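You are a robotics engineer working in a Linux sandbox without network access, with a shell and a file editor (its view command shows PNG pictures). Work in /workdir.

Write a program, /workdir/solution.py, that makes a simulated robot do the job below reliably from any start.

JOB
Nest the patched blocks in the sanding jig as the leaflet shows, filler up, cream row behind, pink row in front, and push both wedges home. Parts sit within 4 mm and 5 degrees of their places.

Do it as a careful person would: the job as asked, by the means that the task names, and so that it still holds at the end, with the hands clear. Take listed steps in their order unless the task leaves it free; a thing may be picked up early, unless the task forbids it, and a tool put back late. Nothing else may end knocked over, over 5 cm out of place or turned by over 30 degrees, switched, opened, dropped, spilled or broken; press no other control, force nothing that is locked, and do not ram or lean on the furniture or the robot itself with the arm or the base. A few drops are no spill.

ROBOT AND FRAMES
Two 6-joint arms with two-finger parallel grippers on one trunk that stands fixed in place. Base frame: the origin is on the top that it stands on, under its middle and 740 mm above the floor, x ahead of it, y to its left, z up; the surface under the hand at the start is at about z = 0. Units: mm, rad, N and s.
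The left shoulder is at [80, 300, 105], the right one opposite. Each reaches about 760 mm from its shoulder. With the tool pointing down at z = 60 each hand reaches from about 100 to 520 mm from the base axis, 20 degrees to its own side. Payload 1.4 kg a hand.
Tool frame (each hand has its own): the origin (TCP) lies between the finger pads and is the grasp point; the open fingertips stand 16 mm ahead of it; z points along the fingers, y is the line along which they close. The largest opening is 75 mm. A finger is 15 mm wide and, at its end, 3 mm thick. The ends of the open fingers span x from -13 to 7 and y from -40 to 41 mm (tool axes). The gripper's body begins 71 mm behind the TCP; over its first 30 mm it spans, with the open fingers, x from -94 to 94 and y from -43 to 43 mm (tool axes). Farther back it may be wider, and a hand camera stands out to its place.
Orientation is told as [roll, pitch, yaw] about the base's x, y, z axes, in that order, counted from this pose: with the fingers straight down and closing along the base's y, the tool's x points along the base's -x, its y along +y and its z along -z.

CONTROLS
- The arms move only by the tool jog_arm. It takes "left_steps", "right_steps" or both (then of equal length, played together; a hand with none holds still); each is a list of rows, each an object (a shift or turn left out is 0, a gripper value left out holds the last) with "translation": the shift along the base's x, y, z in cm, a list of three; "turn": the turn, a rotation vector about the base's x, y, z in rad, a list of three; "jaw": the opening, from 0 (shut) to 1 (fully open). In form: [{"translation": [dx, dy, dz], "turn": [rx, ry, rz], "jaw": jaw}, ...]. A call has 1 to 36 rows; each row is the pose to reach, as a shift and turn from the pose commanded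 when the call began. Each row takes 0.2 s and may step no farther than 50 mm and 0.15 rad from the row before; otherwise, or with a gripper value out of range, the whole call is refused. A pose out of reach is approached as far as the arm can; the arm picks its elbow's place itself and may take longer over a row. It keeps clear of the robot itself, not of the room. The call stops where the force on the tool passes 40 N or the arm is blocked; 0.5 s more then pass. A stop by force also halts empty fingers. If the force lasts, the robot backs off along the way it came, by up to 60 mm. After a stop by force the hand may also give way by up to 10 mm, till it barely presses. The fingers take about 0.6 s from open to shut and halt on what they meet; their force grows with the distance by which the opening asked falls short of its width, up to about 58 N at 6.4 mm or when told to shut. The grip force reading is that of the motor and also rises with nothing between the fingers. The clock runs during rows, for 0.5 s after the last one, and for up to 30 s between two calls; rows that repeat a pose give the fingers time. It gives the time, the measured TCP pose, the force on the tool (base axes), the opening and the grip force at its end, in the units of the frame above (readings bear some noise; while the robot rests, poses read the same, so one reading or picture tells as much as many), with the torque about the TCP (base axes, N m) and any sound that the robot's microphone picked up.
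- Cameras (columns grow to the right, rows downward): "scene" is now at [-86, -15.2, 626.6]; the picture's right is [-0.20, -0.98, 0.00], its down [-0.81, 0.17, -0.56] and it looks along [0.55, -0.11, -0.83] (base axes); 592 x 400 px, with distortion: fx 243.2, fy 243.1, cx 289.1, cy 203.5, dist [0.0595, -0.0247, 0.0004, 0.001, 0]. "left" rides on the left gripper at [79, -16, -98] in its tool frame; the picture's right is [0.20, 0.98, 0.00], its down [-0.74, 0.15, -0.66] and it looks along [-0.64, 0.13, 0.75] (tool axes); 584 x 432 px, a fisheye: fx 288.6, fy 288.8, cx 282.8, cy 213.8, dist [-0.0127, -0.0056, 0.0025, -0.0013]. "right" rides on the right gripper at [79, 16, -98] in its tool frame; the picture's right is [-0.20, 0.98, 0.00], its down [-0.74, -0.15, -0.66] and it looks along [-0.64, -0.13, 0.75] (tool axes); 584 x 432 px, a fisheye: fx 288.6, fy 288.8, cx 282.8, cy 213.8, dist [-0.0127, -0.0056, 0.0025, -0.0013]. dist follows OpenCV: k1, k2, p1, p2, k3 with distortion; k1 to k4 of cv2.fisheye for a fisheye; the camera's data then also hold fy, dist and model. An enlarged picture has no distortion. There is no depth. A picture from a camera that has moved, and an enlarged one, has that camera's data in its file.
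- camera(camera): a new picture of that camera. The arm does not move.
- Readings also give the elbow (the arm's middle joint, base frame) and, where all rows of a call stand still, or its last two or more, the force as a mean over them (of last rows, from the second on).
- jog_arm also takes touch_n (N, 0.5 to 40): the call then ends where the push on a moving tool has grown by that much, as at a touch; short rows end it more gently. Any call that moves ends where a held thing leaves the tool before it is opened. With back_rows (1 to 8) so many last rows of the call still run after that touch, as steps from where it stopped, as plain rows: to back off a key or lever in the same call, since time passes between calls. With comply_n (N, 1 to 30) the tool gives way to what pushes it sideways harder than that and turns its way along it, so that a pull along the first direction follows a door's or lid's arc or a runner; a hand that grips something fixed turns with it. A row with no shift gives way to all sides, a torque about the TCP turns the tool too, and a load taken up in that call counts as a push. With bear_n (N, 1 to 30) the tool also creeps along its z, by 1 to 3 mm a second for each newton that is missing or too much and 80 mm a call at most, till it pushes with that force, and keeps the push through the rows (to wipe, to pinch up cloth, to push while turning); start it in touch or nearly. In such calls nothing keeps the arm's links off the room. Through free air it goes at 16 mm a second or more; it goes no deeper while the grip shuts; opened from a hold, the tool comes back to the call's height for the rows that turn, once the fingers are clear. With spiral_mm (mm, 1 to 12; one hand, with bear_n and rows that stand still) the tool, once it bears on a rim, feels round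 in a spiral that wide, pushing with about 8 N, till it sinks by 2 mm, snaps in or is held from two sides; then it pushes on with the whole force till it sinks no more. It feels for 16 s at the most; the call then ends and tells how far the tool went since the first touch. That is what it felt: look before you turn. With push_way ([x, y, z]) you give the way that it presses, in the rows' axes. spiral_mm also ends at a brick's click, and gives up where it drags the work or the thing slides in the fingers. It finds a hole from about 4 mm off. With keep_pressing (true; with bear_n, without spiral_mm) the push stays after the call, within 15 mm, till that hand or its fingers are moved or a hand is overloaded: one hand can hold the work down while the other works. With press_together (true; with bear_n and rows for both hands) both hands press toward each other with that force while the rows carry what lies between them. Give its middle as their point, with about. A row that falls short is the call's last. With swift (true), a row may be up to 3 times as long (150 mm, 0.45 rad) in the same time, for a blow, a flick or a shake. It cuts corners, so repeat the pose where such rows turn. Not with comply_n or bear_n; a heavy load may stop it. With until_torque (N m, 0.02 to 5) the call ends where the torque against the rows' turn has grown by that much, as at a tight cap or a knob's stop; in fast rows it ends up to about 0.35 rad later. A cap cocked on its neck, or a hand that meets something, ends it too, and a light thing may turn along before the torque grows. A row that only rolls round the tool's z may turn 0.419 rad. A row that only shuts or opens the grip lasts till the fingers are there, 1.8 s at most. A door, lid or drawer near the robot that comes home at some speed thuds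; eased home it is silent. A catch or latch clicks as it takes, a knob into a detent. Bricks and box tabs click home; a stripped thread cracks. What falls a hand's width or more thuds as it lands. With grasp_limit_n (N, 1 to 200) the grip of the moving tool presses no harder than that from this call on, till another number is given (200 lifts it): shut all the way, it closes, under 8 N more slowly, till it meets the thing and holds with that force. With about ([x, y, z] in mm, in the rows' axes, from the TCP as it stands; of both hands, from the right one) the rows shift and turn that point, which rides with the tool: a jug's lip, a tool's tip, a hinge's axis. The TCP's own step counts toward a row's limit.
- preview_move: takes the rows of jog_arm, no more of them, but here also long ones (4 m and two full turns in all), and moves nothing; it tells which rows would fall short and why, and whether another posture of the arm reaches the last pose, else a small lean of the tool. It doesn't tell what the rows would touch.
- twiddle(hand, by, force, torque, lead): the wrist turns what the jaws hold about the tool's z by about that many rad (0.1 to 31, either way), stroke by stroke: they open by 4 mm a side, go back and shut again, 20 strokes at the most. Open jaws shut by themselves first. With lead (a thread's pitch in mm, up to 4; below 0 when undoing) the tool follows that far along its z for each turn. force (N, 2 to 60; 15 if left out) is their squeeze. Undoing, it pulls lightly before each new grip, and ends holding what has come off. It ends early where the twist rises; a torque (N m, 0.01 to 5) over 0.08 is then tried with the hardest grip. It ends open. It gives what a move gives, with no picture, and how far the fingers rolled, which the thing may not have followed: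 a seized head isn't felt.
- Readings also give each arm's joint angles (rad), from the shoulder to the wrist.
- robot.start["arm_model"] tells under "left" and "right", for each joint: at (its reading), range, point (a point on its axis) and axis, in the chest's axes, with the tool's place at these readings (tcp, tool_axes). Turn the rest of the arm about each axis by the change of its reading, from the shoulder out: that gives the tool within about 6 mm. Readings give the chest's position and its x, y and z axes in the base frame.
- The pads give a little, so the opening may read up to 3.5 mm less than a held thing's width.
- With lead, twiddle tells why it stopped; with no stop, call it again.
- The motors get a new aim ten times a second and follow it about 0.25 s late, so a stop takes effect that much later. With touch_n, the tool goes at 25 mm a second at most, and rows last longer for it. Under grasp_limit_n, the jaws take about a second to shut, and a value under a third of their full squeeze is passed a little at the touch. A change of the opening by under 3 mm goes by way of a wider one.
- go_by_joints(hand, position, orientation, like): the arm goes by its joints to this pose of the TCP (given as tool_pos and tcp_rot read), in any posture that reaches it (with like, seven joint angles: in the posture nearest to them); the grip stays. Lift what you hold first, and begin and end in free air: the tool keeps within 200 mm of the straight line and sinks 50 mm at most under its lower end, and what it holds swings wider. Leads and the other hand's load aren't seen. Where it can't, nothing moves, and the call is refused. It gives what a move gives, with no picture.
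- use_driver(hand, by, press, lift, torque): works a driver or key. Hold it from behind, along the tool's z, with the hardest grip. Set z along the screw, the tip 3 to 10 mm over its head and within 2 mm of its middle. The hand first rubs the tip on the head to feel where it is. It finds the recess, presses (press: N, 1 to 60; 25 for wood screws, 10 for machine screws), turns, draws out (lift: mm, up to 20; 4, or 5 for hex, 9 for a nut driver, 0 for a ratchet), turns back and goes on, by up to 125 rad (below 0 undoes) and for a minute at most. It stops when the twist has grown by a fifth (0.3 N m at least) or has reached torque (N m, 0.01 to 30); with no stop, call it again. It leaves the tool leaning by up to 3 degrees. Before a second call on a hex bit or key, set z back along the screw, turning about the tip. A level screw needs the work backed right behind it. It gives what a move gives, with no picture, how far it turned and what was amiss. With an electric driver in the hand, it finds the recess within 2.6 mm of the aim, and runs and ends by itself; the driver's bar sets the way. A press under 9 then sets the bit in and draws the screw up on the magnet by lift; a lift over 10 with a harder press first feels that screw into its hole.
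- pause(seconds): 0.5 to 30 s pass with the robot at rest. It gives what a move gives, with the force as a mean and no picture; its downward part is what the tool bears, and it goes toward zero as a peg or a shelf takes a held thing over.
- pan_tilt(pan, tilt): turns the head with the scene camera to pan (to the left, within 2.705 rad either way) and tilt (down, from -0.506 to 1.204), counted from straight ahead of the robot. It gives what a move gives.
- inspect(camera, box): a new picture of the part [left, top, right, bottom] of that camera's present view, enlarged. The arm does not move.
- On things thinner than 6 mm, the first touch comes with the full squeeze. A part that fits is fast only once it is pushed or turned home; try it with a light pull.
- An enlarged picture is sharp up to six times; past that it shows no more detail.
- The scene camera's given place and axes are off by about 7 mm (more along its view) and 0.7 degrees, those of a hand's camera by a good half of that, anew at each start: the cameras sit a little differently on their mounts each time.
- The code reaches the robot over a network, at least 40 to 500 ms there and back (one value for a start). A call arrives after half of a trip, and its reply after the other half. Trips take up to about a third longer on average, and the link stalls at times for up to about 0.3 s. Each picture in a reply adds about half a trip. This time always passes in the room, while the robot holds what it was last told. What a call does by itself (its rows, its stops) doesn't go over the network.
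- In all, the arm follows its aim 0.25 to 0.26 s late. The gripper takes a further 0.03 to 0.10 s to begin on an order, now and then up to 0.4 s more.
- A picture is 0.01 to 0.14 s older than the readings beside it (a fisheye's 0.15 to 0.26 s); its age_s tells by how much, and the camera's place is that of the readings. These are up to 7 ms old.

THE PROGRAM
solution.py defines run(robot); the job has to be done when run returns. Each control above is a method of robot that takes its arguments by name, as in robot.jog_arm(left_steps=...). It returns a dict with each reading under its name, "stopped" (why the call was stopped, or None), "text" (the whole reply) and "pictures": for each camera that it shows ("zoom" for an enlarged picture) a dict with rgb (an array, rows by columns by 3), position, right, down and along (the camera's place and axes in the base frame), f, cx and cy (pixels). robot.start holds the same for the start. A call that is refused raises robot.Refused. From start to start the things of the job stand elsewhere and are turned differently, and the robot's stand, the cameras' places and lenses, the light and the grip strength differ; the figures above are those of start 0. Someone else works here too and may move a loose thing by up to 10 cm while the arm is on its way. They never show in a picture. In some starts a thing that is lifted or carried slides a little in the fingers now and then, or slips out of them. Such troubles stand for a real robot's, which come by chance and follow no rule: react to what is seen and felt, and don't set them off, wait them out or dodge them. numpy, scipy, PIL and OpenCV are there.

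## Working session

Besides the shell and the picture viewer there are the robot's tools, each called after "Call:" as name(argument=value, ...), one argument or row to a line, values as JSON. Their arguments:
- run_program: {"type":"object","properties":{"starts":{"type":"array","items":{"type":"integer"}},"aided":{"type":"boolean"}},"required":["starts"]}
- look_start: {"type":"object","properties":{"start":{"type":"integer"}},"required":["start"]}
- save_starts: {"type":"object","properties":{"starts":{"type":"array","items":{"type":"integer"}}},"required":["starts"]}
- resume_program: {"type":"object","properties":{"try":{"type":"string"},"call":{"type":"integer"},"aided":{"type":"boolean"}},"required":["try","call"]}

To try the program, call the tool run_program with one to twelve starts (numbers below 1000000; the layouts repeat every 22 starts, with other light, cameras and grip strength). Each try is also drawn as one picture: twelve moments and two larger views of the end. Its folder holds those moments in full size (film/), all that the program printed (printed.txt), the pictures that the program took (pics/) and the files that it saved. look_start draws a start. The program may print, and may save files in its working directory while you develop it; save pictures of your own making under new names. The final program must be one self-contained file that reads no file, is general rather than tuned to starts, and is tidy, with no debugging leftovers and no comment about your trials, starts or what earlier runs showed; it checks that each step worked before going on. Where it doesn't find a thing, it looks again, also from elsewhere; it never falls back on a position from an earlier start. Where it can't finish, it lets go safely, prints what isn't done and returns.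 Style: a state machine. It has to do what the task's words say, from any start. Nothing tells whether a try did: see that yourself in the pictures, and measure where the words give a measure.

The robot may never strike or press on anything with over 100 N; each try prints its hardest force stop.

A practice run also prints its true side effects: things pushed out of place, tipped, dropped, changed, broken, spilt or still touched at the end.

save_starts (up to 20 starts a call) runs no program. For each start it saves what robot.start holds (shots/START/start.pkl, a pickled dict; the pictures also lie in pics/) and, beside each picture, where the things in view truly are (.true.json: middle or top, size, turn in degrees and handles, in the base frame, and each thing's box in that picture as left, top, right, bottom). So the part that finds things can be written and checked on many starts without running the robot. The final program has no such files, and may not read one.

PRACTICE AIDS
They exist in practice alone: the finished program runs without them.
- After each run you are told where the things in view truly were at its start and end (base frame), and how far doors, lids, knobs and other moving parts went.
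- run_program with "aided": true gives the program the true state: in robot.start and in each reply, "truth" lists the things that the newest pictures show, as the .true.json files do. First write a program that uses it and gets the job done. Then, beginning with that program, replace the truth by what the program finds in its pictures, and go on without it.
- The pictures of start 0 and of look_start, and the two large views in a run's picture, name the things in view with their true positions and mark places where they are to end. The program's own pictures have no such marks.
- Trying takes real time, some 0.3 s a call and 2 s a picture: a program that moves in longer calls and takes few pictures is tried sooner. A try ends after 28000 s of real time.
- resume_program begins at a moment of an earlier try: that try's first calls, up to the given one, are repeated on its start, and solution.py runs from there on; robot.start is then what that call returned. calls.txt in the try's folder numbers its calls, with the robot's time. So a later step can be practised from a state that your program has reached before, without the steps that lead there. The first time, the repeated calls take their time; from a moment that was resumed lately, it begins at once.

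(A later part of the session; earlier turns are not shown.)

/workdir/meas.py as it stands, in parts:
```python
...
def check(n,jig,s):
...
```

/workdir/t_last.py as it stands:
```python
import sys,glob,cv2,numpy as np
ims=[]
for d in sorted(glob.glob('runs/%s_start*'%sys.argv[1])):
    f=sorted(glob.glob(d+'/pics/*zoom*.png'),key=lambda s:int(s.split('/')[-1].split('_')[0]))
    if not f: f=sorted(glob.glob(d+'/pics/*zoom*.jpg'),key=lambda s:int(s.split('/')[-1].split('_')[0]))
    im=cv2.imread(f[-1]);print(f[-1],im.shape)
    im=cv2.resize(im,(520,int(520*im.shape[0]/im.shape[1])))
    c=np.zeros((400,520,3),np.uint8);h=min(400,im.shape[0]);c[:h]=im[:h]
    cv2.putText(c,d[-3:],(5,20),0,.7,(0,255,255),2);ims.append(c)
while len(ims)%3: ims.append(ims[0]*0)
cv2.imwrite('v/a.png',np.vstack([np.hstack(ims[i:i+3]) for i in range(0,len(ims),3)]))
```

Call:
run_program(
  starts=[260,261,262,263,264,265,266,267,268,269,270,271],
)

```text
start 260: the program ran to its end; ended at 977 s after 497 calls; force stops 0; side effects: none; picture: runs/033_start260/film.png
truly, at the start (base frame, mm): patched cream block middle [239.0, 156.0, 16.0], turned -64.0 degrees; patched cream block middle [154.0, -434.0, 16.0], turned 50.0 degrees; patched cream block middle [363.0, 390.0, 16.0], turned -90.0 degrees; patched cream block middle [333.0, -314.0, 16.0], turned -78.0 degrees; patched cream block middle [417.0, 212.0, 16.0], turned 93.0 degrees; patched cream block middle [519.0, -447.0, 16.0], turned -82.0 degrees; patched pink block middle [269.0, -293.0, 16.0], turned -85.0 degrees; patched pink block middle [169.0, 325.0, 16.0], turned 114.0 degrees; patched pink block middle [382.0, -427.0, 16.0], turned -17.0 degrees; patched pink block middle [302.0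, 275.0, 16.0], turned 147.0 degrees; patched pink block middle [423.0, -293.0, 16.0], turned 101.0 degrees; patched pink block middle [501.0, 380.0, 16.0], turned -87.0 degrees; clamp bar middle [113.0, 33.0, 10.0], turned 88.0 degrees; clamp bar middle [191.0, -170.0, 10.0], turned 89.0 degrees; red wedge middle [520.0, 256.0, 12.0], turned -174.0 degrees; red wedge middle [491.0, -321.0, 12.0], turned -86.0 degrees
truly, at the end (base frame, mm): patched cream block middle [462.0, 34.0, 34.0], turned -90.0 degrees; patched cream block middle [462.0, -67.0, 34.0], turned -90.0 degrees; patched cream block middle [462.0, -17.0, 34.0], turned 90.0 degrees; patched cream block middle [462.0, -165.0, 34.0], turned -90.0 degrees; patched cream block middle [462.0, 84.0, 34.0], turned 90.0 degrees; patched cream block middle [462.0, -117.0, 34.0], turned 90.0 degrees; patched pink block middle [406.0, -165.0, 34.0], turned -90.0 degrees; patched pink block middle [406.0, 36.0, 34.0], turned -90.0 degrees; patched pink block middle [406.0, -115.0, 34.0], turned 90.0 degrees; patched pink block middle [406.0, 85.0, 34.0], turned 90.0 degrees; patched pink block middle [406.0, -65.0, 34.0], turned -90.0 degrees; patched pink block middle [406.0, -14.0, 34.0], turned 90.0 degrees; clamp bar middle [434.0, -39.0, 28.0], turned 90.0 degrees; clamp bar middle [378.0, -41.0, 28.0], turned 90.0 degrees; red wedge middle [349.0, -115.0, 30.0], turned -90.0 degrees; red wedge middle [349.0, 57.0, 30.0], turned -90.0 degrees
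trouble: the left arm was stopped: stopped in row 9 (left hand): the held thing left the tool; the commanded pose is now the measured one
trouble: the left arm was stopped: stopped in row 12 (left hand): the held thing left the tool; the commanded pose is now the measured one
done: all parts sit in their places

start 261: the program ran to its end; ended at 1302 s after 667 calls; force stops 0; side effects: none; picture: runs/033_start261/film.png
truly, at the start (base frame, mm): patched cream block middle [120.0, -40.0, 16.0], turned -21.0 degrees; patched cream block middle [437.0, -471.0, 16.0], turned 136.0 degrees; patched cream block middle [139.0, 122.0, 16.0], turned -89.0 degrees; patched cream block middle [585.0, -321.0, 16.0], turned -27.0 degrees; patched cream block middle [303.0, 112.0, 16.0], turned 141.0 degrees; patched cream block middle [775.0, -375.0, 16.0], turned -47.0 degrees; patched pink block middle [525.0, -371.0, 16.0], turned -67.0 degrees; patched pink block middle [43.0, 79.0, 16.0], turned 140.0 degrees; patched pink block middle [231.0, 64.0, 16.0], turned 148.0 degrees; patched pink block middle [687.0, -313.0, 16.0], turned 145.0 degrees; patched pink block middle [255.0, 234.0, 16.0], turned -17.0 degrees; clamp bar middle [285.0, -294.0, 10.0], turned -32.0 degrees; clamp bar middle [320.0, -170.0, 10.0], turned -44.0 degrees; red wedge middle [410.0, 175.0, 12.0], turned -72.0 degrees; red wedge middle [727.0, -216.0, 12.0], turned -53.0 degrees; leaflet middle [724.0, 53.0, 133.0], turned -51.0 degrees
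truly, at the end (base frame, mm): patched cream block middle [550.0, -108.0, 34.0], turned 135.0 degrees; patched cream block middle [585.0, -143.0, 34.0], turned -45.0 degrees; patched cream block middle [443.0, -1.0, 34.0], turned -45.0 degrees; patched cream block middle [515.0, -74.0, 34.0], turned -45.0 degrees; patched cream block middle [408.0, 33.0, 34.0], turned 135.0 degrees; patched cream block middle [480.0, -39.0, 34.0], turned 135.0 degrees; patched pink block middle [439.0, -77.0, 34.0], turned 135.0 degrees; patched pink block middle [475.0, -113.0, 34.0], turned -45.0 degrees; patched pink block middle [545.0, -183.0, 34.0], turned -45.0 degrees; patched pink block middle [510.0, -148.0, 34.0], turned 135.0 degrees; patched pink block middle [369.0, -7.0, 34.0], turned 135.0 degrees; patched pink block middle [404.0, -42.0, 34.0], turned -45.0 degrees; clamp bar middle [436.0, -114.0, 28.0], turned -45.0 degrees; clamp bar middle [477.0, -75.0, 28.0], turned -45.0 degrees; red wedge middle [348.0, -66.0, 30.0], turned -45.0 degrees; red wedge middle [468.0, -186.0, 30.0], turned -45.0 degrees
trouble: the right arm was stopped: stopped in row 7 (right hand): the held thing left the tool; the commanded pose is now the measured one
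trouble: the head's camera doesn't show the bar in the fingers
trouble: the right arm was stopped: stopped in row 20 (right hand): the held thing left the tool; the commanded pose is now the measured one
trouble: the right arm doesn't reach
trouble: the right arm was stopped: stopped in row 7 (right hand): the held thing left the tool; the commanded pose is now the measured one
done: all parts sit in their places

start 262: the program ran to its end; ended at 948 s after 447 calls; force stops 0; side effects: none; picture: runs/033_start262/film.png
truly, at the start (base frame, mm): patched cream block middle [124.0, 64.0, 16.0], turned 6.0 degrees; patched cream block middle [154.0, -431.0, 16.0], turned 78.0 degrees; patched cream block middle [346.0, 315.0, 16.0], turned -147.0 degrees; patched cream block middle [356.0, -336.0, 16.0], turned -78.0 degrees; patched cream block middle [439.0, 195.0, 16.0], turned 104.0 degrees; patched cream block middle [466.0, -471.0, 16.0], turned -91.0 degrees; patched pink block middle [248.0, -366.0, 16.0], turned -135.0 degrees; patched pink block middle [127.0, 175.0, 16.0], turned 111.0 degrees; patched pink block middle [330.0, -523.0, 16.0], turned -76.0 degrees; patched pink block middle [283.0, 165.0, 16.0], turned 111.0 degrees; patched pink block middle [435.0, -340.0, 16.0], turned 76.0 degrees; patched pink block middle [458.0, 350.0, 16.0], turned -88.0 degrees; clamp bar middle [199.0, -106.0, 10.0], turned -91.0 degrees; clamp bar middle [242.0, -79.0, 10.0], turned -90.0 degrees; red wedge middle [513.0, 190.0, 12.0], turned -94.0 degrees; red wedge middle [570.0, -361.0, 12.0], turned 168.0 degrees
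truly, at the end (base frame, mm): patched cream block middle [462.0, -15.0, 34.0], turned -90.0 degrees; patched cream block middle [462.0, -64.0, 34.0], turned 90.0 degrees; patched cream block middle [462.0, 35.0, 34.0], turned 90.0 degrees; patched cream block middle [462.0, -165.0, 34.0], turned 90.0 degrees; patched cream block middle [462.0, -116.0, 34.0], turned -90.0 degrees; patched cream block middle [462.0, -214.0, 34.0], turned -90.0 degrees; patched pink block middle [406.0, -115.0, 34.0], turned -90.0 degrees; patched pink block middle [406.0, -64.0, 34.0], turned 90.0 degrees; patched pink block middle [406.0, -165.0, 34.0], turned 90.0 degrees; patched pink block middle [406.0, 34.0, 34.0], turned 90.0 degrees; patched pink block middle [406.0, -215.0, 34.0], turned -90.0 degrees; patched pink block middle [406.0, -15.0, 34.0], turned -90.0 degrees; clamp bar middle [378.0, -91.0, 28.0], turned -90.0 degrees; clamp bar middle [434.0, -89.0, 28.0], turned -90.0 degrees; red wedge middle [349.0, 8.0, 30.0], turned -90.0 degrees; red wedge middle [349.0, -162.0, 30.0], turned -90.0 degrees
trouble: the right arm was stopped: stopped in row 8 (right hand): the held thing left the tool; the commanded pose is now the measured one
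done: all parts sit in their places

start 263: the program ran to its end; ended at 852 s after 392 calls; force stops 0; side effects: none; picture: runs/033_start263/film.png
truly, at the start (base frame, mm): patched cream block middle [223.0, 273.0, 16.0], turned -79.0 degrees; patched cream block middle [149.0, -264.0, 16.0], turned 73.0 degrees; patched cream block middle [337.0, 489.0, 16.0], turned -123.0 degrees; patched cream block middle [361.0, -183.0, 16.0], turned -90.0 degrees; patched cream block middle [436.0, 326.0, 16.0], turned 96.0 degrees; patched cream block middle [501.0, -327.0, 16.0], turned -79.0 degrees; patched pink block middle [237.0, -262.0, 16.0], turned -122.0 degrees; patched pink block middle [131.0, 448.0, 16.0], turned 56.0 degrees; patched pink block middle [381.0, -361.0, 16.0], turned -38.0 degrees; patched pink block middle [297.0, 295.0, 16.0], turned 113.0 degrees; patched pink block middle [444.0, -185.0, 16.0], turned 100.0 degrees; patched pink block middle [483.0, 486.0, 16.0], turned -97.0 degrees; clamp bar middle [186.0, 26.0, 10.0], turned -85.0 degrees; clamp bar middle [238.0, 39.0, 10.0], turned -91.0 degrees; red wedge middle [506.0, 358.0, 12.0], turned -93.0 degrees; red wedge middle [529.0, -182.0, 12.0], turned -81.0 degrees
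truly, at the end (base frame, mm): patched cream block middle [462.0, 185.0, 34.0], turned 90.0 degrees; patched cream block middle [462.0, -15.0, 34.0], turned 90.0 degrees; patched cream block middle [462.0, 85.0, 34.0], turned 90.0 degrees; patched cream block middle [462.0, 35.0, 34.0], turned -90.0 degrees; patched cream block middle [462.0, 136.0, 34.0], turned -90.0 degrees; patched cream block middle [462.0, -64.0, 34.0], turned -90.0 degrees; patched pink block middle [406.0, 33.0, 34.0], turned -90.0 degrees; patched pink block middle [406.0, 135.0, 34.0], turned -90.0 degrees; patched pink block middle [406.0, -17.0, 34.0], turned 90.0 degrees; patched pink block middle [406.0, 185.0, 34.0], turned 90.0 degrees; patched pink block middle [406.0, -65.0, 34.0], turned -90.0 degrees; patched pink block middle [406.0, 85.0, 34.0], turned 90.0 degrees; clamp bar middle [434.0, 60.0, 28.0], turned -90.0 degrees; clamp bar middle [378.0, 60.0, 28.0], turned -90.0 degrees; red wedge middle [349.0, 157.0, 30.0], turned -90.0 degrees; red wedge middle [349.0, -15.0, 30.0], turned -90.0 degrees
done: all parts sit in their places

start 264: the program ran to its end; ended at 901 s after 406 calls; force stops 0; side effects: none; picture: runs/033_start264/film.png
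truly, at the start (base frame, mm): patched cream block middle [240.0, 245.0, 16.0], turned -109.0 degrees; patched cream block middle [339.0, 340.0, 16.0], turned -102.0 degrees; patched cream block middle [341.0, -294.0, 16.0], turned -65.0 degrees; patched cream block middle [508.0, 249.0, 16.0], turned 137.0 degrees; patched cream block middle [560.0, -449.0, 16.0], turned -130.0 degrees; patched pink block middle [249.0, -268.0, 16.0], turned 74.0 degrees; patched pink block middle [200.0, 355.0, 16.0], turned 73.0 degrees; patched pink block middle [414.0, -470.0, 16.0], turned -29.0 degrees; patched pink block middle [412.0, 231.0, 16.0], turned 97.0 degrees; patched pink block middle [443.0, -357.0, 16.0], turned 63.0 degrees; patched pink block middle [427.0, 361.0, 16.0], turned -65.0 degrees; clamp bar middle [119.0, 9.0, 10.0], turned -95.0 degrees; clamp bar middle [239.0, -13.0, 10.0], turned -87.0 degrees; red wedge middle [570.0, 103.0, 12.0], turned -96.0 degrees; red wedge middle [530.0, -320.0, 12.0], turned -70.0 degrees; leaflet middle [713.0, -109.0, 133.0], turned -92.0 degrees
truly, at the end (base frame, mm): patched cream block middle [462.0, 35.0, 34.0], turned -90.0 degrees; patched cream block middle [462.0, -115.0, 34.0], turned 90.0 degrees; patched cream block middle [462.0, 85.0, 34.0], turned 90.0 degrees; patched cream block middle [462.0, -165.0, 34.0], turned -90.0 degrees; patched cream block middle [462.0, -14.0, 34.0], turned 90.0 degrees; patched cream block middle [462.0, -65.0, 34.0], turned -90.0 degrees; patched pink block middle [406.0, -165.0, 34.0], turned -90.0 degrees; patched pink block middle [406.0, -66.0, 34.0], turned -90.0 degrees; patched pink block middle [406.0, -115.0, 34.0], turned 90.0 degrees; patched pink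 block middle [406.0, 35.0, 34.0], turned -90.0 degrees; patched pink block middle [406.0, -14.0, 34.0], turned 90.0 degrees; patched pink block middle [406.0, 85.0, 34.0], turned 90.0 degrees; clamp bar middle [378.0, -40.0, 28.0], turned -90.0 degrees; clamp bar middle [434.0, -40.0, 28.0], turned -90.0 degrees; red wedge middle [349.0, -112.0, 30.0], turned -90.0 degrees; red wedge middle [349.0, 57.0, 30.0], turned -90.0 degrees
trouble: the cream block is not between the fingers
done: all parts sit in their places

start 265: the program ran to its end; ended at 821 s after 430 calls; force stops 0; side effects: none; picture: runs/033_start265/film.png
truly, at the start (base frame, mm): patched cream block middle [241.0, 232.0, 16.0], turned 2.0 degrees; patched cream block middle [173.0, -364.0, 16.0], turned 99.0 degrees; patched cream block middle [332.0, 355.0, 16.0], turned -103.0 degrees; patched cream block middle [332.0, -304.0, 16.0], turned -75.0 degrees; patched cream block middle [453.0, 240.0, 16.0], turned 114.0 degrees; patched cream block middle [485.0, -449.0, 16.0], turned -95.0 degrees; patched pink block middle [256.0, -369.0, 16.0], turned -109.0 degrees; patched pink block middle [254.0, 393.0, 16.0], turned 90.0 degrees; patched pink block middle [399.0, -435.0, 16.0], turned -40.0 degrees; patched pink block middle [352.0, 224.0, 16.0], turned 136.0 degrees; patched pink block middle [417.0, -331.0, 16.0], turned 84.0 degrees; patched pink block middle [445.0, 394.0, 16.0], turned -60.0 degrees; clamp bar middle [177.0, -48.0, 10.0], turned -86.0 degrees; clamp bar middle [255.0, -49.0, 10.0], turned -88.0 degrees; red wedge middle [593.0, 229.0, 12.0], turned -76.0 degrees; red wedge middle [513.0, -296.0, 12.0], turned -57.0 degrees
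truly, at the end (base frame, mm): patched cream block middle [462.0, 35.0, 34.0], turned -90.0 degrees; patched cream block middle [462.0, -14.0, 34.0], turned 90.0 degrees; patched cream block middle [462.0, 85.0, 34.0], turned 90.0 degrees; patched cream block middle [462.0, -165.0, 34.0], turned -90.0 degrees; patched cream block middle [462.0, -67.0, 34.0], turned -90.0 degrees; patched cream block middle [462.0, -116.0, 34.0], turned 90.0 degrees; patched pink block middle [406.0, -67.0, 34.0], turned -90.0 degrees; patched pink block middle [406.0, 36.0, 34.0], turned -90.0 degrees; patched pink block middle [406.0, -116.0, 34.0], turned 90.0 degrees; patched pink block middle [406.0, -15.0, 34.0], turned 90.0 degrees; patched pink block middle [406.0, -165.0, 34.0], turned -90.0 degrees; patched pink block middle [406.0, 85.0, 34.0], turned 90.0 degrees; clamp bar middle [378.0, -41.0, 28.0], turned -90.0 degrees; clamp bar middle [434.0, -40.0, 28.0], turned -90.0 degrees; red wedge middle [349.0, 57.0, 30.0], turned -90.0 degrees; red wedge middle [349.0, -113.0, 30.0], turned -90.0 degrees
trouble: the cream block is not where it was
done: all parts sit in their places

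start 266: the program ran to its end; ended at 666 s after 352 calls; force stops 0; side effects: none; picture: runs/033_start266/film.png
truly, at the start (base frame, mm): patched cream block middle [219.0, 435.0, 16.0], turned -99.0 degrees; patched cream block middle [160.0, -180.0, 16.0], turned 93.0 degrees; patched cream block middle [352.0, 615.0, 16.0], turned 104.0 degrees; patched cream block middle [363.0, -91.0, 16.0], turned -94.0 degrees; patched cream block middle [427.0, 427.0, 16.0], turned 93.0 degrees; patched cream block middle [440.0, -247.0, 16.0], turned -90.0 degrees; patched pink block middle [249.0, -138.0, 16.0], turned -99.0 degrees; patched pink block middle [155.0, 495.0, 16.0], turned 88.0 degrees; patched pink block middle [272.0, -251.0, 16.0], turned -22.0 degrees; patched pink block middle [347.0, 422.0, 16.0], turned -132.0 degrees; patched pink block middle [430.0, -109.0, 16.0], turned 72.0 degrees; patched pink block middle [541.0, 494.0, 16.0], turned -105.0 degrees; clamp bar middle [274.0, 116.0, 10.0], turned -89.0 degrees; clamp bar middle [169.0, 158.0, 10.0], turned -82.0 degrees; red wedge middle [552.0, 358.0, 12.0], turned -130.0 degrees; red wedge middle [502.0, -109.0, 12.0], turned -97.0 degrees
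truly, at the end (base frame, mm): patched cream block middle [462.0, 236.0, 34.0], turned -90.0 degrees; patched cream block middle [462.0, 85.0, 34.0], turned 90.0 degrees; patched cream block middle [462.0, 285.0, 34.0], turned 90.0 degrees; patched cream block middle [462.0, 134.0, 34.0], turned -90.0 degrees; patched cream block middle [462.0, 185.0, 34.0], turned 90.0 degrees; patched cream block middle [462.0, 36.0, 34.0], turned -90.0 degrees; patched pink block middle [406.0, 35.0, 34.0], turned -90.0 degrees; patched pink block middle [406.0, 135.0, 34.0], turned -90.0 degrees; patched pink block middle [406.0, 84.0, 34.0], turned 90.0 degrees; patched pink block middle [406.0, 234.0, 34.0], turned -90.0 degrees; patched pink block middle [406.0, 185.0, 34.0], turned 90.0 degrees; patched pink block middle [406.0, 284.0, 34.0], turned 90.0 degrees; clamp bar middle [434.0, 161.0, 28.0], turned 90.0 degrees; clamp bar middle [378.0, 160.0, 28.0], turned -90.0 degrees; red wedge middle [349.0, 258.0, 30.0], turned -90.0 degrees; red wedge middle [349.0, 87.0, 30.0], turned -90.0 degrees
done: all parts sit in their places

start 267: the program ran to its end; ended at 800 s after 407 calls; force stops 0; side effects: none; picture: runs/033_start267/film.png
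truly, at the start (base frame, mm): patched cream block middle [240.0, 338.0, 16.0], turned -69.0 degrees; patched cream block middle [223.0, -334.0, 16.0], turned 83.0 degrees; patched cream block middle [350.0, 489.0, 16.0], turned 118.0 degrees; patched cream block middle [364.0, -208.0, 16.0], turned -88.0 degrees; patched cream block middle [422.0, 323.0, 16.0], turned -119.0 degrees; patched cream block middle [513.0, -362.0, 16.0], turned -115.0 degrees; patched pink block middle [212.0, -208.0, 16.0], turned -158.0 degrees; patched pink block middle [134.0, 420.0, 16.0], turned 75.0 degrees; patched pink block middle [330.0, -374.0, 16.0], turned -23.0 degrees; patched pink block middle [334.0, 299.0, 16.0], turned 97.0 degrees; patched pink block middle [428.0, -190.0, 16.0], turned 99.0 degrees; patched pink block middle [514.0, 443.0, 16.0], turned 130.0 degrees; clamp bar middle [156.0, 142.0, 10.0], turned 83.0 degrees; clamp bar middle [249.0, 48.0, 10.0], turned -80.0 degrees; red wedge middle [525.0, 332.0, 12.0], turned -132.0 degrees; red wedge middle [534.0, -160.0, 12.0], turned -99.0 degrees
truly, at the end (base frame, mm): patched cream block middle [462.0, 83.0, 34.0], turned 90.0 degrees; patched cream block middle [462.0, -16.0, 34.0], turned 90.0 degrees; patched cream block middle [462.0, 184.0, 34.0], turned 90.0 degrees; patched cream block middle [462.0, -65.0, 34.0], turned -90.0 degrees; patched cream block middle [462.0, 135.0, 34.0], turned -90.0 degrees; patched cream block middle [462.0, 34.0, 34.0], turned -90.0 degrees; patched pink block middle [406.0, 35.0, 34.0], turned -90.0 degrees; patched pink block middle [406.0, 87.0, 34.0], turned 90.0 degrees; patched pink block middle [406.0, -16.0, 34.0], turned 90.0 degrees; patched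 pink block middle [406.0, 136.0, 34.0], turned -90.0 degrees; patched pink block middle [406.0, -65.0, 34.0], turned -90.0 degrees; patched pink block middle [406.0, 185.0, 34.0], turned 90.0 degrees; clamp bar middle [378.0, 60.0, 28.0], turned 90.0 degrees; clamp bar middle [434.0, 60.0, 28.0], turned -90.0 degrees; red wedge middle [349.0, -14.0, 30.0], turned -90.0 degrees; red wedge middle [349.0, 157.0, 30.0], turned -90.0 degrees
trouble: the bar is not where it was
done: all parts sit in their places

start 268: the program ran to its end; ended at 699 s after 360 calls; force stops 0; side effects: none; picture: runs/033_start268/film.png
truly, at the start (base frame, mm): patched cream block middle [155.0, 7.0, 16.0], turned 5.0 degrees; patched cream block middle [164.0, -633.0, 16.0], turned 97.0 degrees; patched cream block middle [335.0, 185.0, 16.0], turned -118.0 degrees; patched cream block middle [345.0, -496.0, 16.0], turned -53.0 degrees; patched cream block middle [431.0, 25.0, 16.0], turned 95.0 degrees; patched cream block middle [439.0, -674.0, 16.0], turned -85.0 degrees; patched pink block middle [186.0, -504.0, 16.0], turned -138.0 degrees; patched pink block middle [245.0, 86.0, 16.0], turned 74.0 degrees; patched pink block middle [300.0, -590.0, 16.0], turned -19.0 degrees; patched pink block middle [345.0, 4.0, 16.0], turned -145.0 degrees; patched pink block middle [449.0, -496.0, 16.0], turned 76.0 degrees; patched pink block middle [496.0, 128.0, 16.0], turned -104.0 degrees; clamp bar middle [163.0, -217.0, 10.0], turned -83.0 degrees; clamp bar middle [277.0, -237.0, 10.0], turned -92.0 degrees; red wedge middle [519.0, 17.0, 12.0], turned 135.0 degrees; red wedge middle [544.0, -530.0, 12.0], turned 113.0 degrees
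truly, at the end (base frame, mm): patched cream block middle [462.0, -316.0, 34.0], turned 90.0 degrees; patched cream block middle [462.0, -365.0, 34.0], turned -90.0 degrees; patched cream block middle [462.0, -165.0, 34.0], turned -90.0 degrees; patched cream block middle [462.0, -267.0, 34.0], turned -90.0 degrees; patched cream block middle [462.0, -217.0, 34.0], turned 90.0 degrees; patched cream block middle [462.0, -116.0, 34.0], turned 90.0 degrees; patched pink block middle [406.0, -264.0, 34.0], turned -90.0 degrees; patched pink block middle [406.0, -213.0, 34.0], turned 90.0 degrees; patched pink block middle [406.0, -115.0, 34.0], turned 90.0 degrees; patched pink block middle [406.0, -314.0, 34.0], turned 90.0 degrees; patched pink block middle [406.0, -364.0, 34.0], turned -90.0 degrees; patched pink block middle [406.0, -164.0, 34.0], turned -90.0 degrees; clamp bar middle [434.0, -241.0, 28.0], turned 90.0 degrees; clamp bar middle [378.0, -241.0, 28.0], turned 90.0 degrees; red wedge middle [349.0, -312.0, 30.0], turned -90.0 degrees; red wedge middle [349.0, -142.0, 30.0], turned -90.0 degrees
trouble: the bar is not where it was
done: all parts sit in their places

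start 269: the program ran to its end; ended at 728 s after 379 calls; force stops 0; side effects: none; picture: runs/033_start269/film.png
truly, at the start (base frame, mm): patched cream block middle [194.0, 69.0, 16.0], turned -87.0 degrees; patched cream block middle [128.0, -423.0, 16.0], turned 106.0 degrees; patched cream block middle [317.0, 252.0, 16.0], turned 85.0 degrees; patched cream block middle [331.0, -382.0, 16.0], turned -83.0 degrees; patched cream block middle [405.0, 130.0, 16.0], turned 91.0 degrees; patched cream block middle [495.0, -548.0, 16.0], turned -73.0 degrees; patched pink block middle [232.0, -446.0, 16.0], turned -99.0 degrees; patched pink block middle [210.0, 210.0, 16.0], turned 57.0 degrees; patched pink block middle [260.0, -562.0, 16.0], turned -75.0 degrees; patched pink block middle [290.0, 90.0, 16.0], turned 118.0 degrees; patched pink block middle [445.0, -438.0, 16.0], turned 74.0 degrees; patched pink block middle [473.0, 263.0, 16.0], turned -109.0 degrees; clamp bar middle [238.0, -163.0, 10.0], turned 76.0 degrees; clamp bar middle [115.0, -73.0, 10.0], turned 92.0 degrees; red wedge middle [536.0, 100.0, 12.0], turned -130.0 degrees; red wedge middle [612.0, -363.0, 12.0], turned -164.0 degrees
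truly, at the end (base frame, mm): patched cream block middle [462.0, -265.0, 34.0], turned -90.0 degrees; patched cream block middle [462.0, -216.0, 34.0], turned 90.0 degrees; patched cream block middle [462.0, -66.0, 34.0], turned -90.0 degrees; patched cream block middle [462.0, -167.0, 34.0], turned -90.0 degrees; patched cream block middle [462.0, -15.0, 34.0], turned 90.0 degrees; patched cream block middle [462.0, -115.0, 34.0], turned 90.0 degrees; patched pink block middle [406.0, -263.0, 34.0], turned -90.0 degrees; patched pink block middle [406.0, -65.0, 34.0], turned -90.0 degrees; patched pink block middle [406.0, -214.0, 34.0], turned 90.0 degrees; patched pink block middle [406.0, -114.0, 34.0], turned 90.0 degrees; patched pink block middle [406.0, -164.0, 34.0], turned -90.0 degrees; patched pink block middle [406.0, -15.0, 34.0], turned 90.0 degrees; clamp bar middle [434.0, -140.0, 28.0], turned 90.0 degrees; clamp bar middle [378.0, -141.0, 28.0], turned 90.0 degrees; red wedge middle [349.0, -212.0, 30.0], turned -90.0 degrees; red wedge middle [349.0, -43.0, 30.0], turned -90.0 degrees
trouble: the cream block is not where it was
done: all parts sit in their places

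start 270: the program ran to its end; ended at 719 s after 362 calls; force stops 0; side effects: none; picture: runs/033_start270/film.png
truly, at the start (base frame, mm): patched cream block middle [173.0, 227.0, 16.0], turned -76.0 degrees; patched cream block middle [169.0, -379.0, 16.0], turned 71.0 degrees; patched cream block middle [350.0, 349.0, 16.0], turned -123.0 degrees; patched cream block middle [344.0, -285.0, 16.0], turned -101.0 degrees; patched cream block middle [413.0, 243.0, 16.0], turned 86.0 degrees; patched cream block middle [484.0, -443.0, 16.0], turned -103.0 degrees; patched pink block middle [251.0, -367.0, 16.0], turned -106.0 degrees; patched pink block middle [256.0, 388.0, 16.0], turned 65.0 degrees; patched pink block middle [368.0, -445.0, 16.0], turned 38.0 degrees; patched pink block middle [244.0, 230.0, 16.0], turned 103.0 degrees; patched pink block middle [460.0, -276.0, 16.0], turned 73.0 degrees; patched pink block middle [441.0, 398.0, 16.0], turned -81.0 degrees; clamp bar middle [181.0, -60.0, 10.0], turned -99.0 degrees; clamp bar middle [266.0, -72.0, 10.0], turned -95.0 degrees; red wedge middle [572.0, 238.0, 12.0], turned -103.0 degrees; red wedge middle [594.0, -378.0, 12.0], turned 156.0 degrees
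truly, at the end (base frame, mm): patched cream block middle [462.0, 36.0, 34.0], turned -90.0 degrees; patched cream block middle [462.0, -165.0, 34.0], turned -90.0 degrees; patched cream block middle [462.0, -15.0, 34.0], turned 90.0 degrees; patched cream block middle [462.0, -65.0, 34.0], turned -90.0 degrees; patched cream block middle [462.0, 85.0, 34.0], turned 90.0 degrees; patched cream block middle [462.0, -116.0, 34.0], turned 90.0 degrees; patched pink block middle [406.0, -65.0, 34.0], turned -90.0 degrees; patched pink block middle [406.0, 36.0, 34.0], turned -90.0 degrees; patched pink block middle [406.0, -165.0, 34.0], turned -90.0 degrees; patched pink block middle [406.0, -13.0, 34.0], turned 90.0 degrees; patched pink block middle [406.0, -116.0, 34.0], turned 90.0 degrees; patched pink block middle [406.0, 85.0, 34.0], turned 90.0 degrees; clamp bar middle [378.0, -40.0, 28.0], turned -90.0 degrees; clamp bar middle [434.0, -40.0, 28.0], turned -90.0 degrees; red wedge middle [349.0, -113.0, 30.0], turned -90.0 degrees; red wedge middle [349.0, 57.0, 30.0], turned -90.0 degrees
done: all parts sit in their places

start 271: the program ran to its end; ended at 801 s after 439 calls; force stops 0; side effects: none; picture: runs/033_start271/film.png
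truly, at the start (base frame, mm): patched cream block middle [183.0, -74.0, 16.0], turned -78.0 degrees; patched cream block middle [184.0, -689.0, 16.0], turned 81.0 degrees; patched cream block middle [292.0, 97.0, 16.0], turned -119.0 degrees; patched cream block middle [300.0, -541.0, 16.0], turned -101.0 degrees; patched cream block middle [381.0, -28.0, 16.0], turned 111.0 degrees; patched cream block middle [420.0, -721.0, 16.0], turned -118.0 degrees; patched pink block middle [213.0, -568.0, 16.0], turned -114.0 degrees; patched pink block middle [175.0, 96.0, 16.0], turned 52.0 degrees; patched pink block middle [251.0, -689.0, 16.0], turned -81.0 degrees; patched pink block middle [276.0, -19.0, 16.0], turned 110.0 degrees; patched pink block middle [494.0, -440.0, 16.0], turned 75.0 degrees; patched pink block middle [435.0, 132.0, 16.0], turned 163.0 degrees; clamp bar middle [48.0, -549.0, 10.0], turned 68.0 degrees; clamp bar middle [208.0, -332.0, 10.0], turned -90.0 degrees; red wedge middle [457.0, -3.0, 12.0], turned -99.0 degrees; red wedge middle [571.0, -563.0, 12.0], turned -127.0 degrees
truly, at the end (base frame, mm): patched cream block middle [412.0, -265.0, 34.0], turned 90.0 degrees; patched cream block middle [412.0, -365.0, 34.0], turned 90.0 degrees; patched cream block middle [412.0, -214.0, 34.0], turned -90.0 degrees; patched cream block middle [412.0, -316.0, 34.0], turned -90.0 degrees; patched cream block middle [412.0, -165.0, 34.0], turned 90.0 degrees; patched cream block middle [412.0, -414.0, 34.0], turned -90.0 degrees; patched pink block middle [356.0, -214.0, 34.0], turned -90.0 degrees; patched pink block middle [356.0, -414.0, 34.0], turned -90.0 degrees; patched pink block middle [356.0, -263.0, 34.0], turned 90.0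 degrees; patched pink block middle [356.0, -314.0, 34.0], turned -90.0 degrees; patched pink block middle [356.0, -365.0, 34.0], turned 90.0 degrees; patched pink block middle [356.0, -165.0, 34.0], turned 90.0 degrees; clamp bar middle [328.0, -290.0, 28.0], turned 90.0 degrees; clamp bar middle [384.0, -291.0, 28.0], turned -90.0 degrees; red wedge middle [299.0, -192.0, 30.0], turned -90.0 degrees; red wedge middle [299.0, -362.0, 31.0], turned -90.0 degrees
trouble: the right arm was stopped: stopped in row 8 (right hand): the held thing left the tool; the commanded pose is now the measured one
trouble: the right arm was stopped: stopped in row 8 (right hand): the held thing left the tool; the commanded pose is now the measured one
trouble: the right arm was stopped: stopped in row 7 (right hand): the held thing left the tool; the commanded pose is now the measured one
trouble: the left arm was stopped: stopped in row 7 (left hand): the held thing left the tool; the commanded pose is now the measured one
done: all parts sit in their places
```

```bash
cd /workdir && cat > meas3.py <<'E'
import meas
R={
260:((480,-40,0),"462 34 -90,462 -67 -90,462 -17 90,462 -165 -90,462 84 90,462 -117 90;406 -165 -90,406 36 -90,406 -115 90,406 85 90,406 -65 -90,406 -14 90;434 -39 90,378 -41 90;349 -115 -90,349 57 -90"),
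261:(None,"550 -108 135,585 -143 -45,443 -1 -45,515 -74 -45,408 33 135,480 -39 135;439 -77 135,475 -113 -45,545 -183 -45,510 -148 135,369 -7 135,404 -42 -45;436 -114 -45,477 -75 -45;348 -66 -45,468 -186 -45"),
262:((480,-90,0),"462 -15 -90,462 -64 90,462 35 90,462 -165 90,462 -116 -90,462 -214 -90;406 -115 -90,406 -64 90,406 -165 90,406 34 90,406 -215 -90,406 -15 -90;378 -91 -90,434 -89 -90;349 8 -90,349 -162 -90"),
263:((480,60,0),"462 185 90,462 -15 90,462 85 90,462 35 -90,462 136 -90,462 -64 -90;406 33 -90,406 135 -90,406 -17 90,406 185 90,406 -65 -90,406 85 90;434 60 -90,378 60 -90;349 157 -90,349 -15 -90"),
264:((480,-40,0),"462 35 -90,462 -115 90,462 85 90,462 -165 -90,462 -14 90,462 -65 -90;406 -165 -90,406 -66 -90,406 -115 90,406 35 -90,406 -14 90,406 85 90;378 -40 -90,434 -40 -90;349 -112 -90,349 57 -90"),
265:((480,-40,0),"462 35 -90,462 -14 90,462 85 90,462 -165 -90,462 -67 -90,462 -116 90;406 -67 -90,406 36 -90,406 -116 90,406 -15 90,406 -165 -90,406 85 90;378 -41 -90,434 -40 -90;349 57 -90,349 -113 -90"),
266:((480,160,0),"462 236 -90,462 85 90,462 285 90,462 134 -90,462 185 90,462 36 -90;406 35 -90,406 135 -90,406 84 90,406 234 -90,406 185 90,406 284 90;434 161 90,378 160 -90;349 258 -90,349 87 -90"),
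267:((480,60,0),"462 83 90,462 -16 90,462 184 90,462 -65 -90,462 135 -90,462 34 -90;406 35 -90,406 87 90,406 -16 90,406 136 -90,406 -65 -90,406 185 90;378 60 90,434 60 -90;349 -14 -90,349 157 -90"),
268:((480,-240,0),"462 -316 90,462 -365 -90,462 -165 -90,462 -267 -90,462 -217 90,462 -116 90;406 -264 -90,406 -213 90,406 -115 90,406 -314 90,406 -364 -90,406 -164 -90;434 -241 90,378 -241 90;349 -312 -90,349 -142 -90"),
269:((480,-140,0),"462 -265 -90,462 -216 90,462 -66 -90,462 -167 -90,462 -15 90,462 -115 90;406 -263 -90,406 -65 -90,406 -214 90,406 -114 90,406 -164 -90,406 -15 90;434 -140 90,378 -141 90;349 -212 -90,349 -43 -90"),
270:((480,-40,0),"462 36 -90,462 -165 -90,462 -15 90,462 -65 -90,462 85 90,462 -116 90;406 -65 -90,406 36 -90,406 -165 -90,406 -13 90,406 -116 90,406 85 90;378 -40 -90,434 -40 -90;349 -113 -90,349 57 -90"),
271:((430,-290,0),"412 -265 90,412 -365 90,412 -214 -90,412 -316 -90,412 -165 90,412 -414 -90;356 -214 -90,356 -414 -90,356 -263 90,356 -314 -90,356 -365 90,356 -165 90;328 -290 90,384 -291 -90;299 -192 -90,299 -362 -90")}
for n,(j,s) in R.items(): meas.check(n,j,s)
E
python3 meas3.py; python3 t_last.py 032 >/dev/null; cp v/a.png v/last032.png; python3 t_last.py 033 >/dev/null; cp v/a.png v/last033.png; cat runs/03[23]_*/printed.txt | sed 's/the \(left\|right\) arm was stopped.*held thing left.*/slip/' | sort | uniq -c; grep -l "held thing left" runs/03[23]_*/printed.txt | wc -l
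```

```text
260 [(2.4, 0.0), (1.5, 0.0), (1.0, 0.0), (2.0, 0.0)] wedge along [0. 2.]
261 [(1.8, 0.0), (0.7, 0.0), (1.4, 0.0), (2.8, 0.0)] wedge along [2.5 2.8]
262 [(1.2, 0.0), (1.2, 0.0), (1.0, 0.0), (3.0, 0.0)] wedge along [3. 3.]
263 [(1.5, 0.0), (2.4, 0.0), (0.0, 0.0), (2.0, 0.0)] wedge along [2. 0.]
264 [(1.2, 0.0), (1.2, 0.0), (0.0, 0.0), (3.0, 0.0)] wedge along [3. 2.]
265 [(2.1, 0.0), (2.1, 0.0), (1.0, 0.0), (2.0, 0.0)] wedge along [2. 2.]
266 [(1.5, 0.0), (1.4, 0.0), (1.0, 0.0), (3.0, 0.0)] wedge along [3. 2.]
267 [(1.8, 0.0), (2.2, 0.0), (0.0, 0.0), (2.0, 0.0)] wedge along [1. 2.]
268 [(2.1, 0.0), (2.2, 0.0), (1.0, 0.0), (3.0, 0.0)] wedge along [3. 3.]
269 [(2.1, 0.0), (1.2, 0.0), (1.0, 0.0), (3.0, 0.0)] wedge along [3. 2.]
270 [(1.5, 0.0), (2.2, 0.0), (0.0, 0.0), (2.0, 0.0)] wedge along [2. 2.]
271 [(1.5, 0.0), (2.2, 0.0), (1.0, 0.0), (3.0, 0.0)] wedge along [3. 3.]
     24 done: all parts sit in their places
     24 trouble: slip
      4 trouble: the bar is not where it was
      1 trouble: the cream block is not between the fingers
      3 trouble: the cream block is not where it was
      1 trouble: the front bar doesn't go in
      2 trouble: the head's camera doesn't show the bar in the fingers
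      1 trouble: the pink block has slid too far in the fingers
      1 trouble: the pink block is not where it was
      3 trouble: the right arm doesn't reach
11
```

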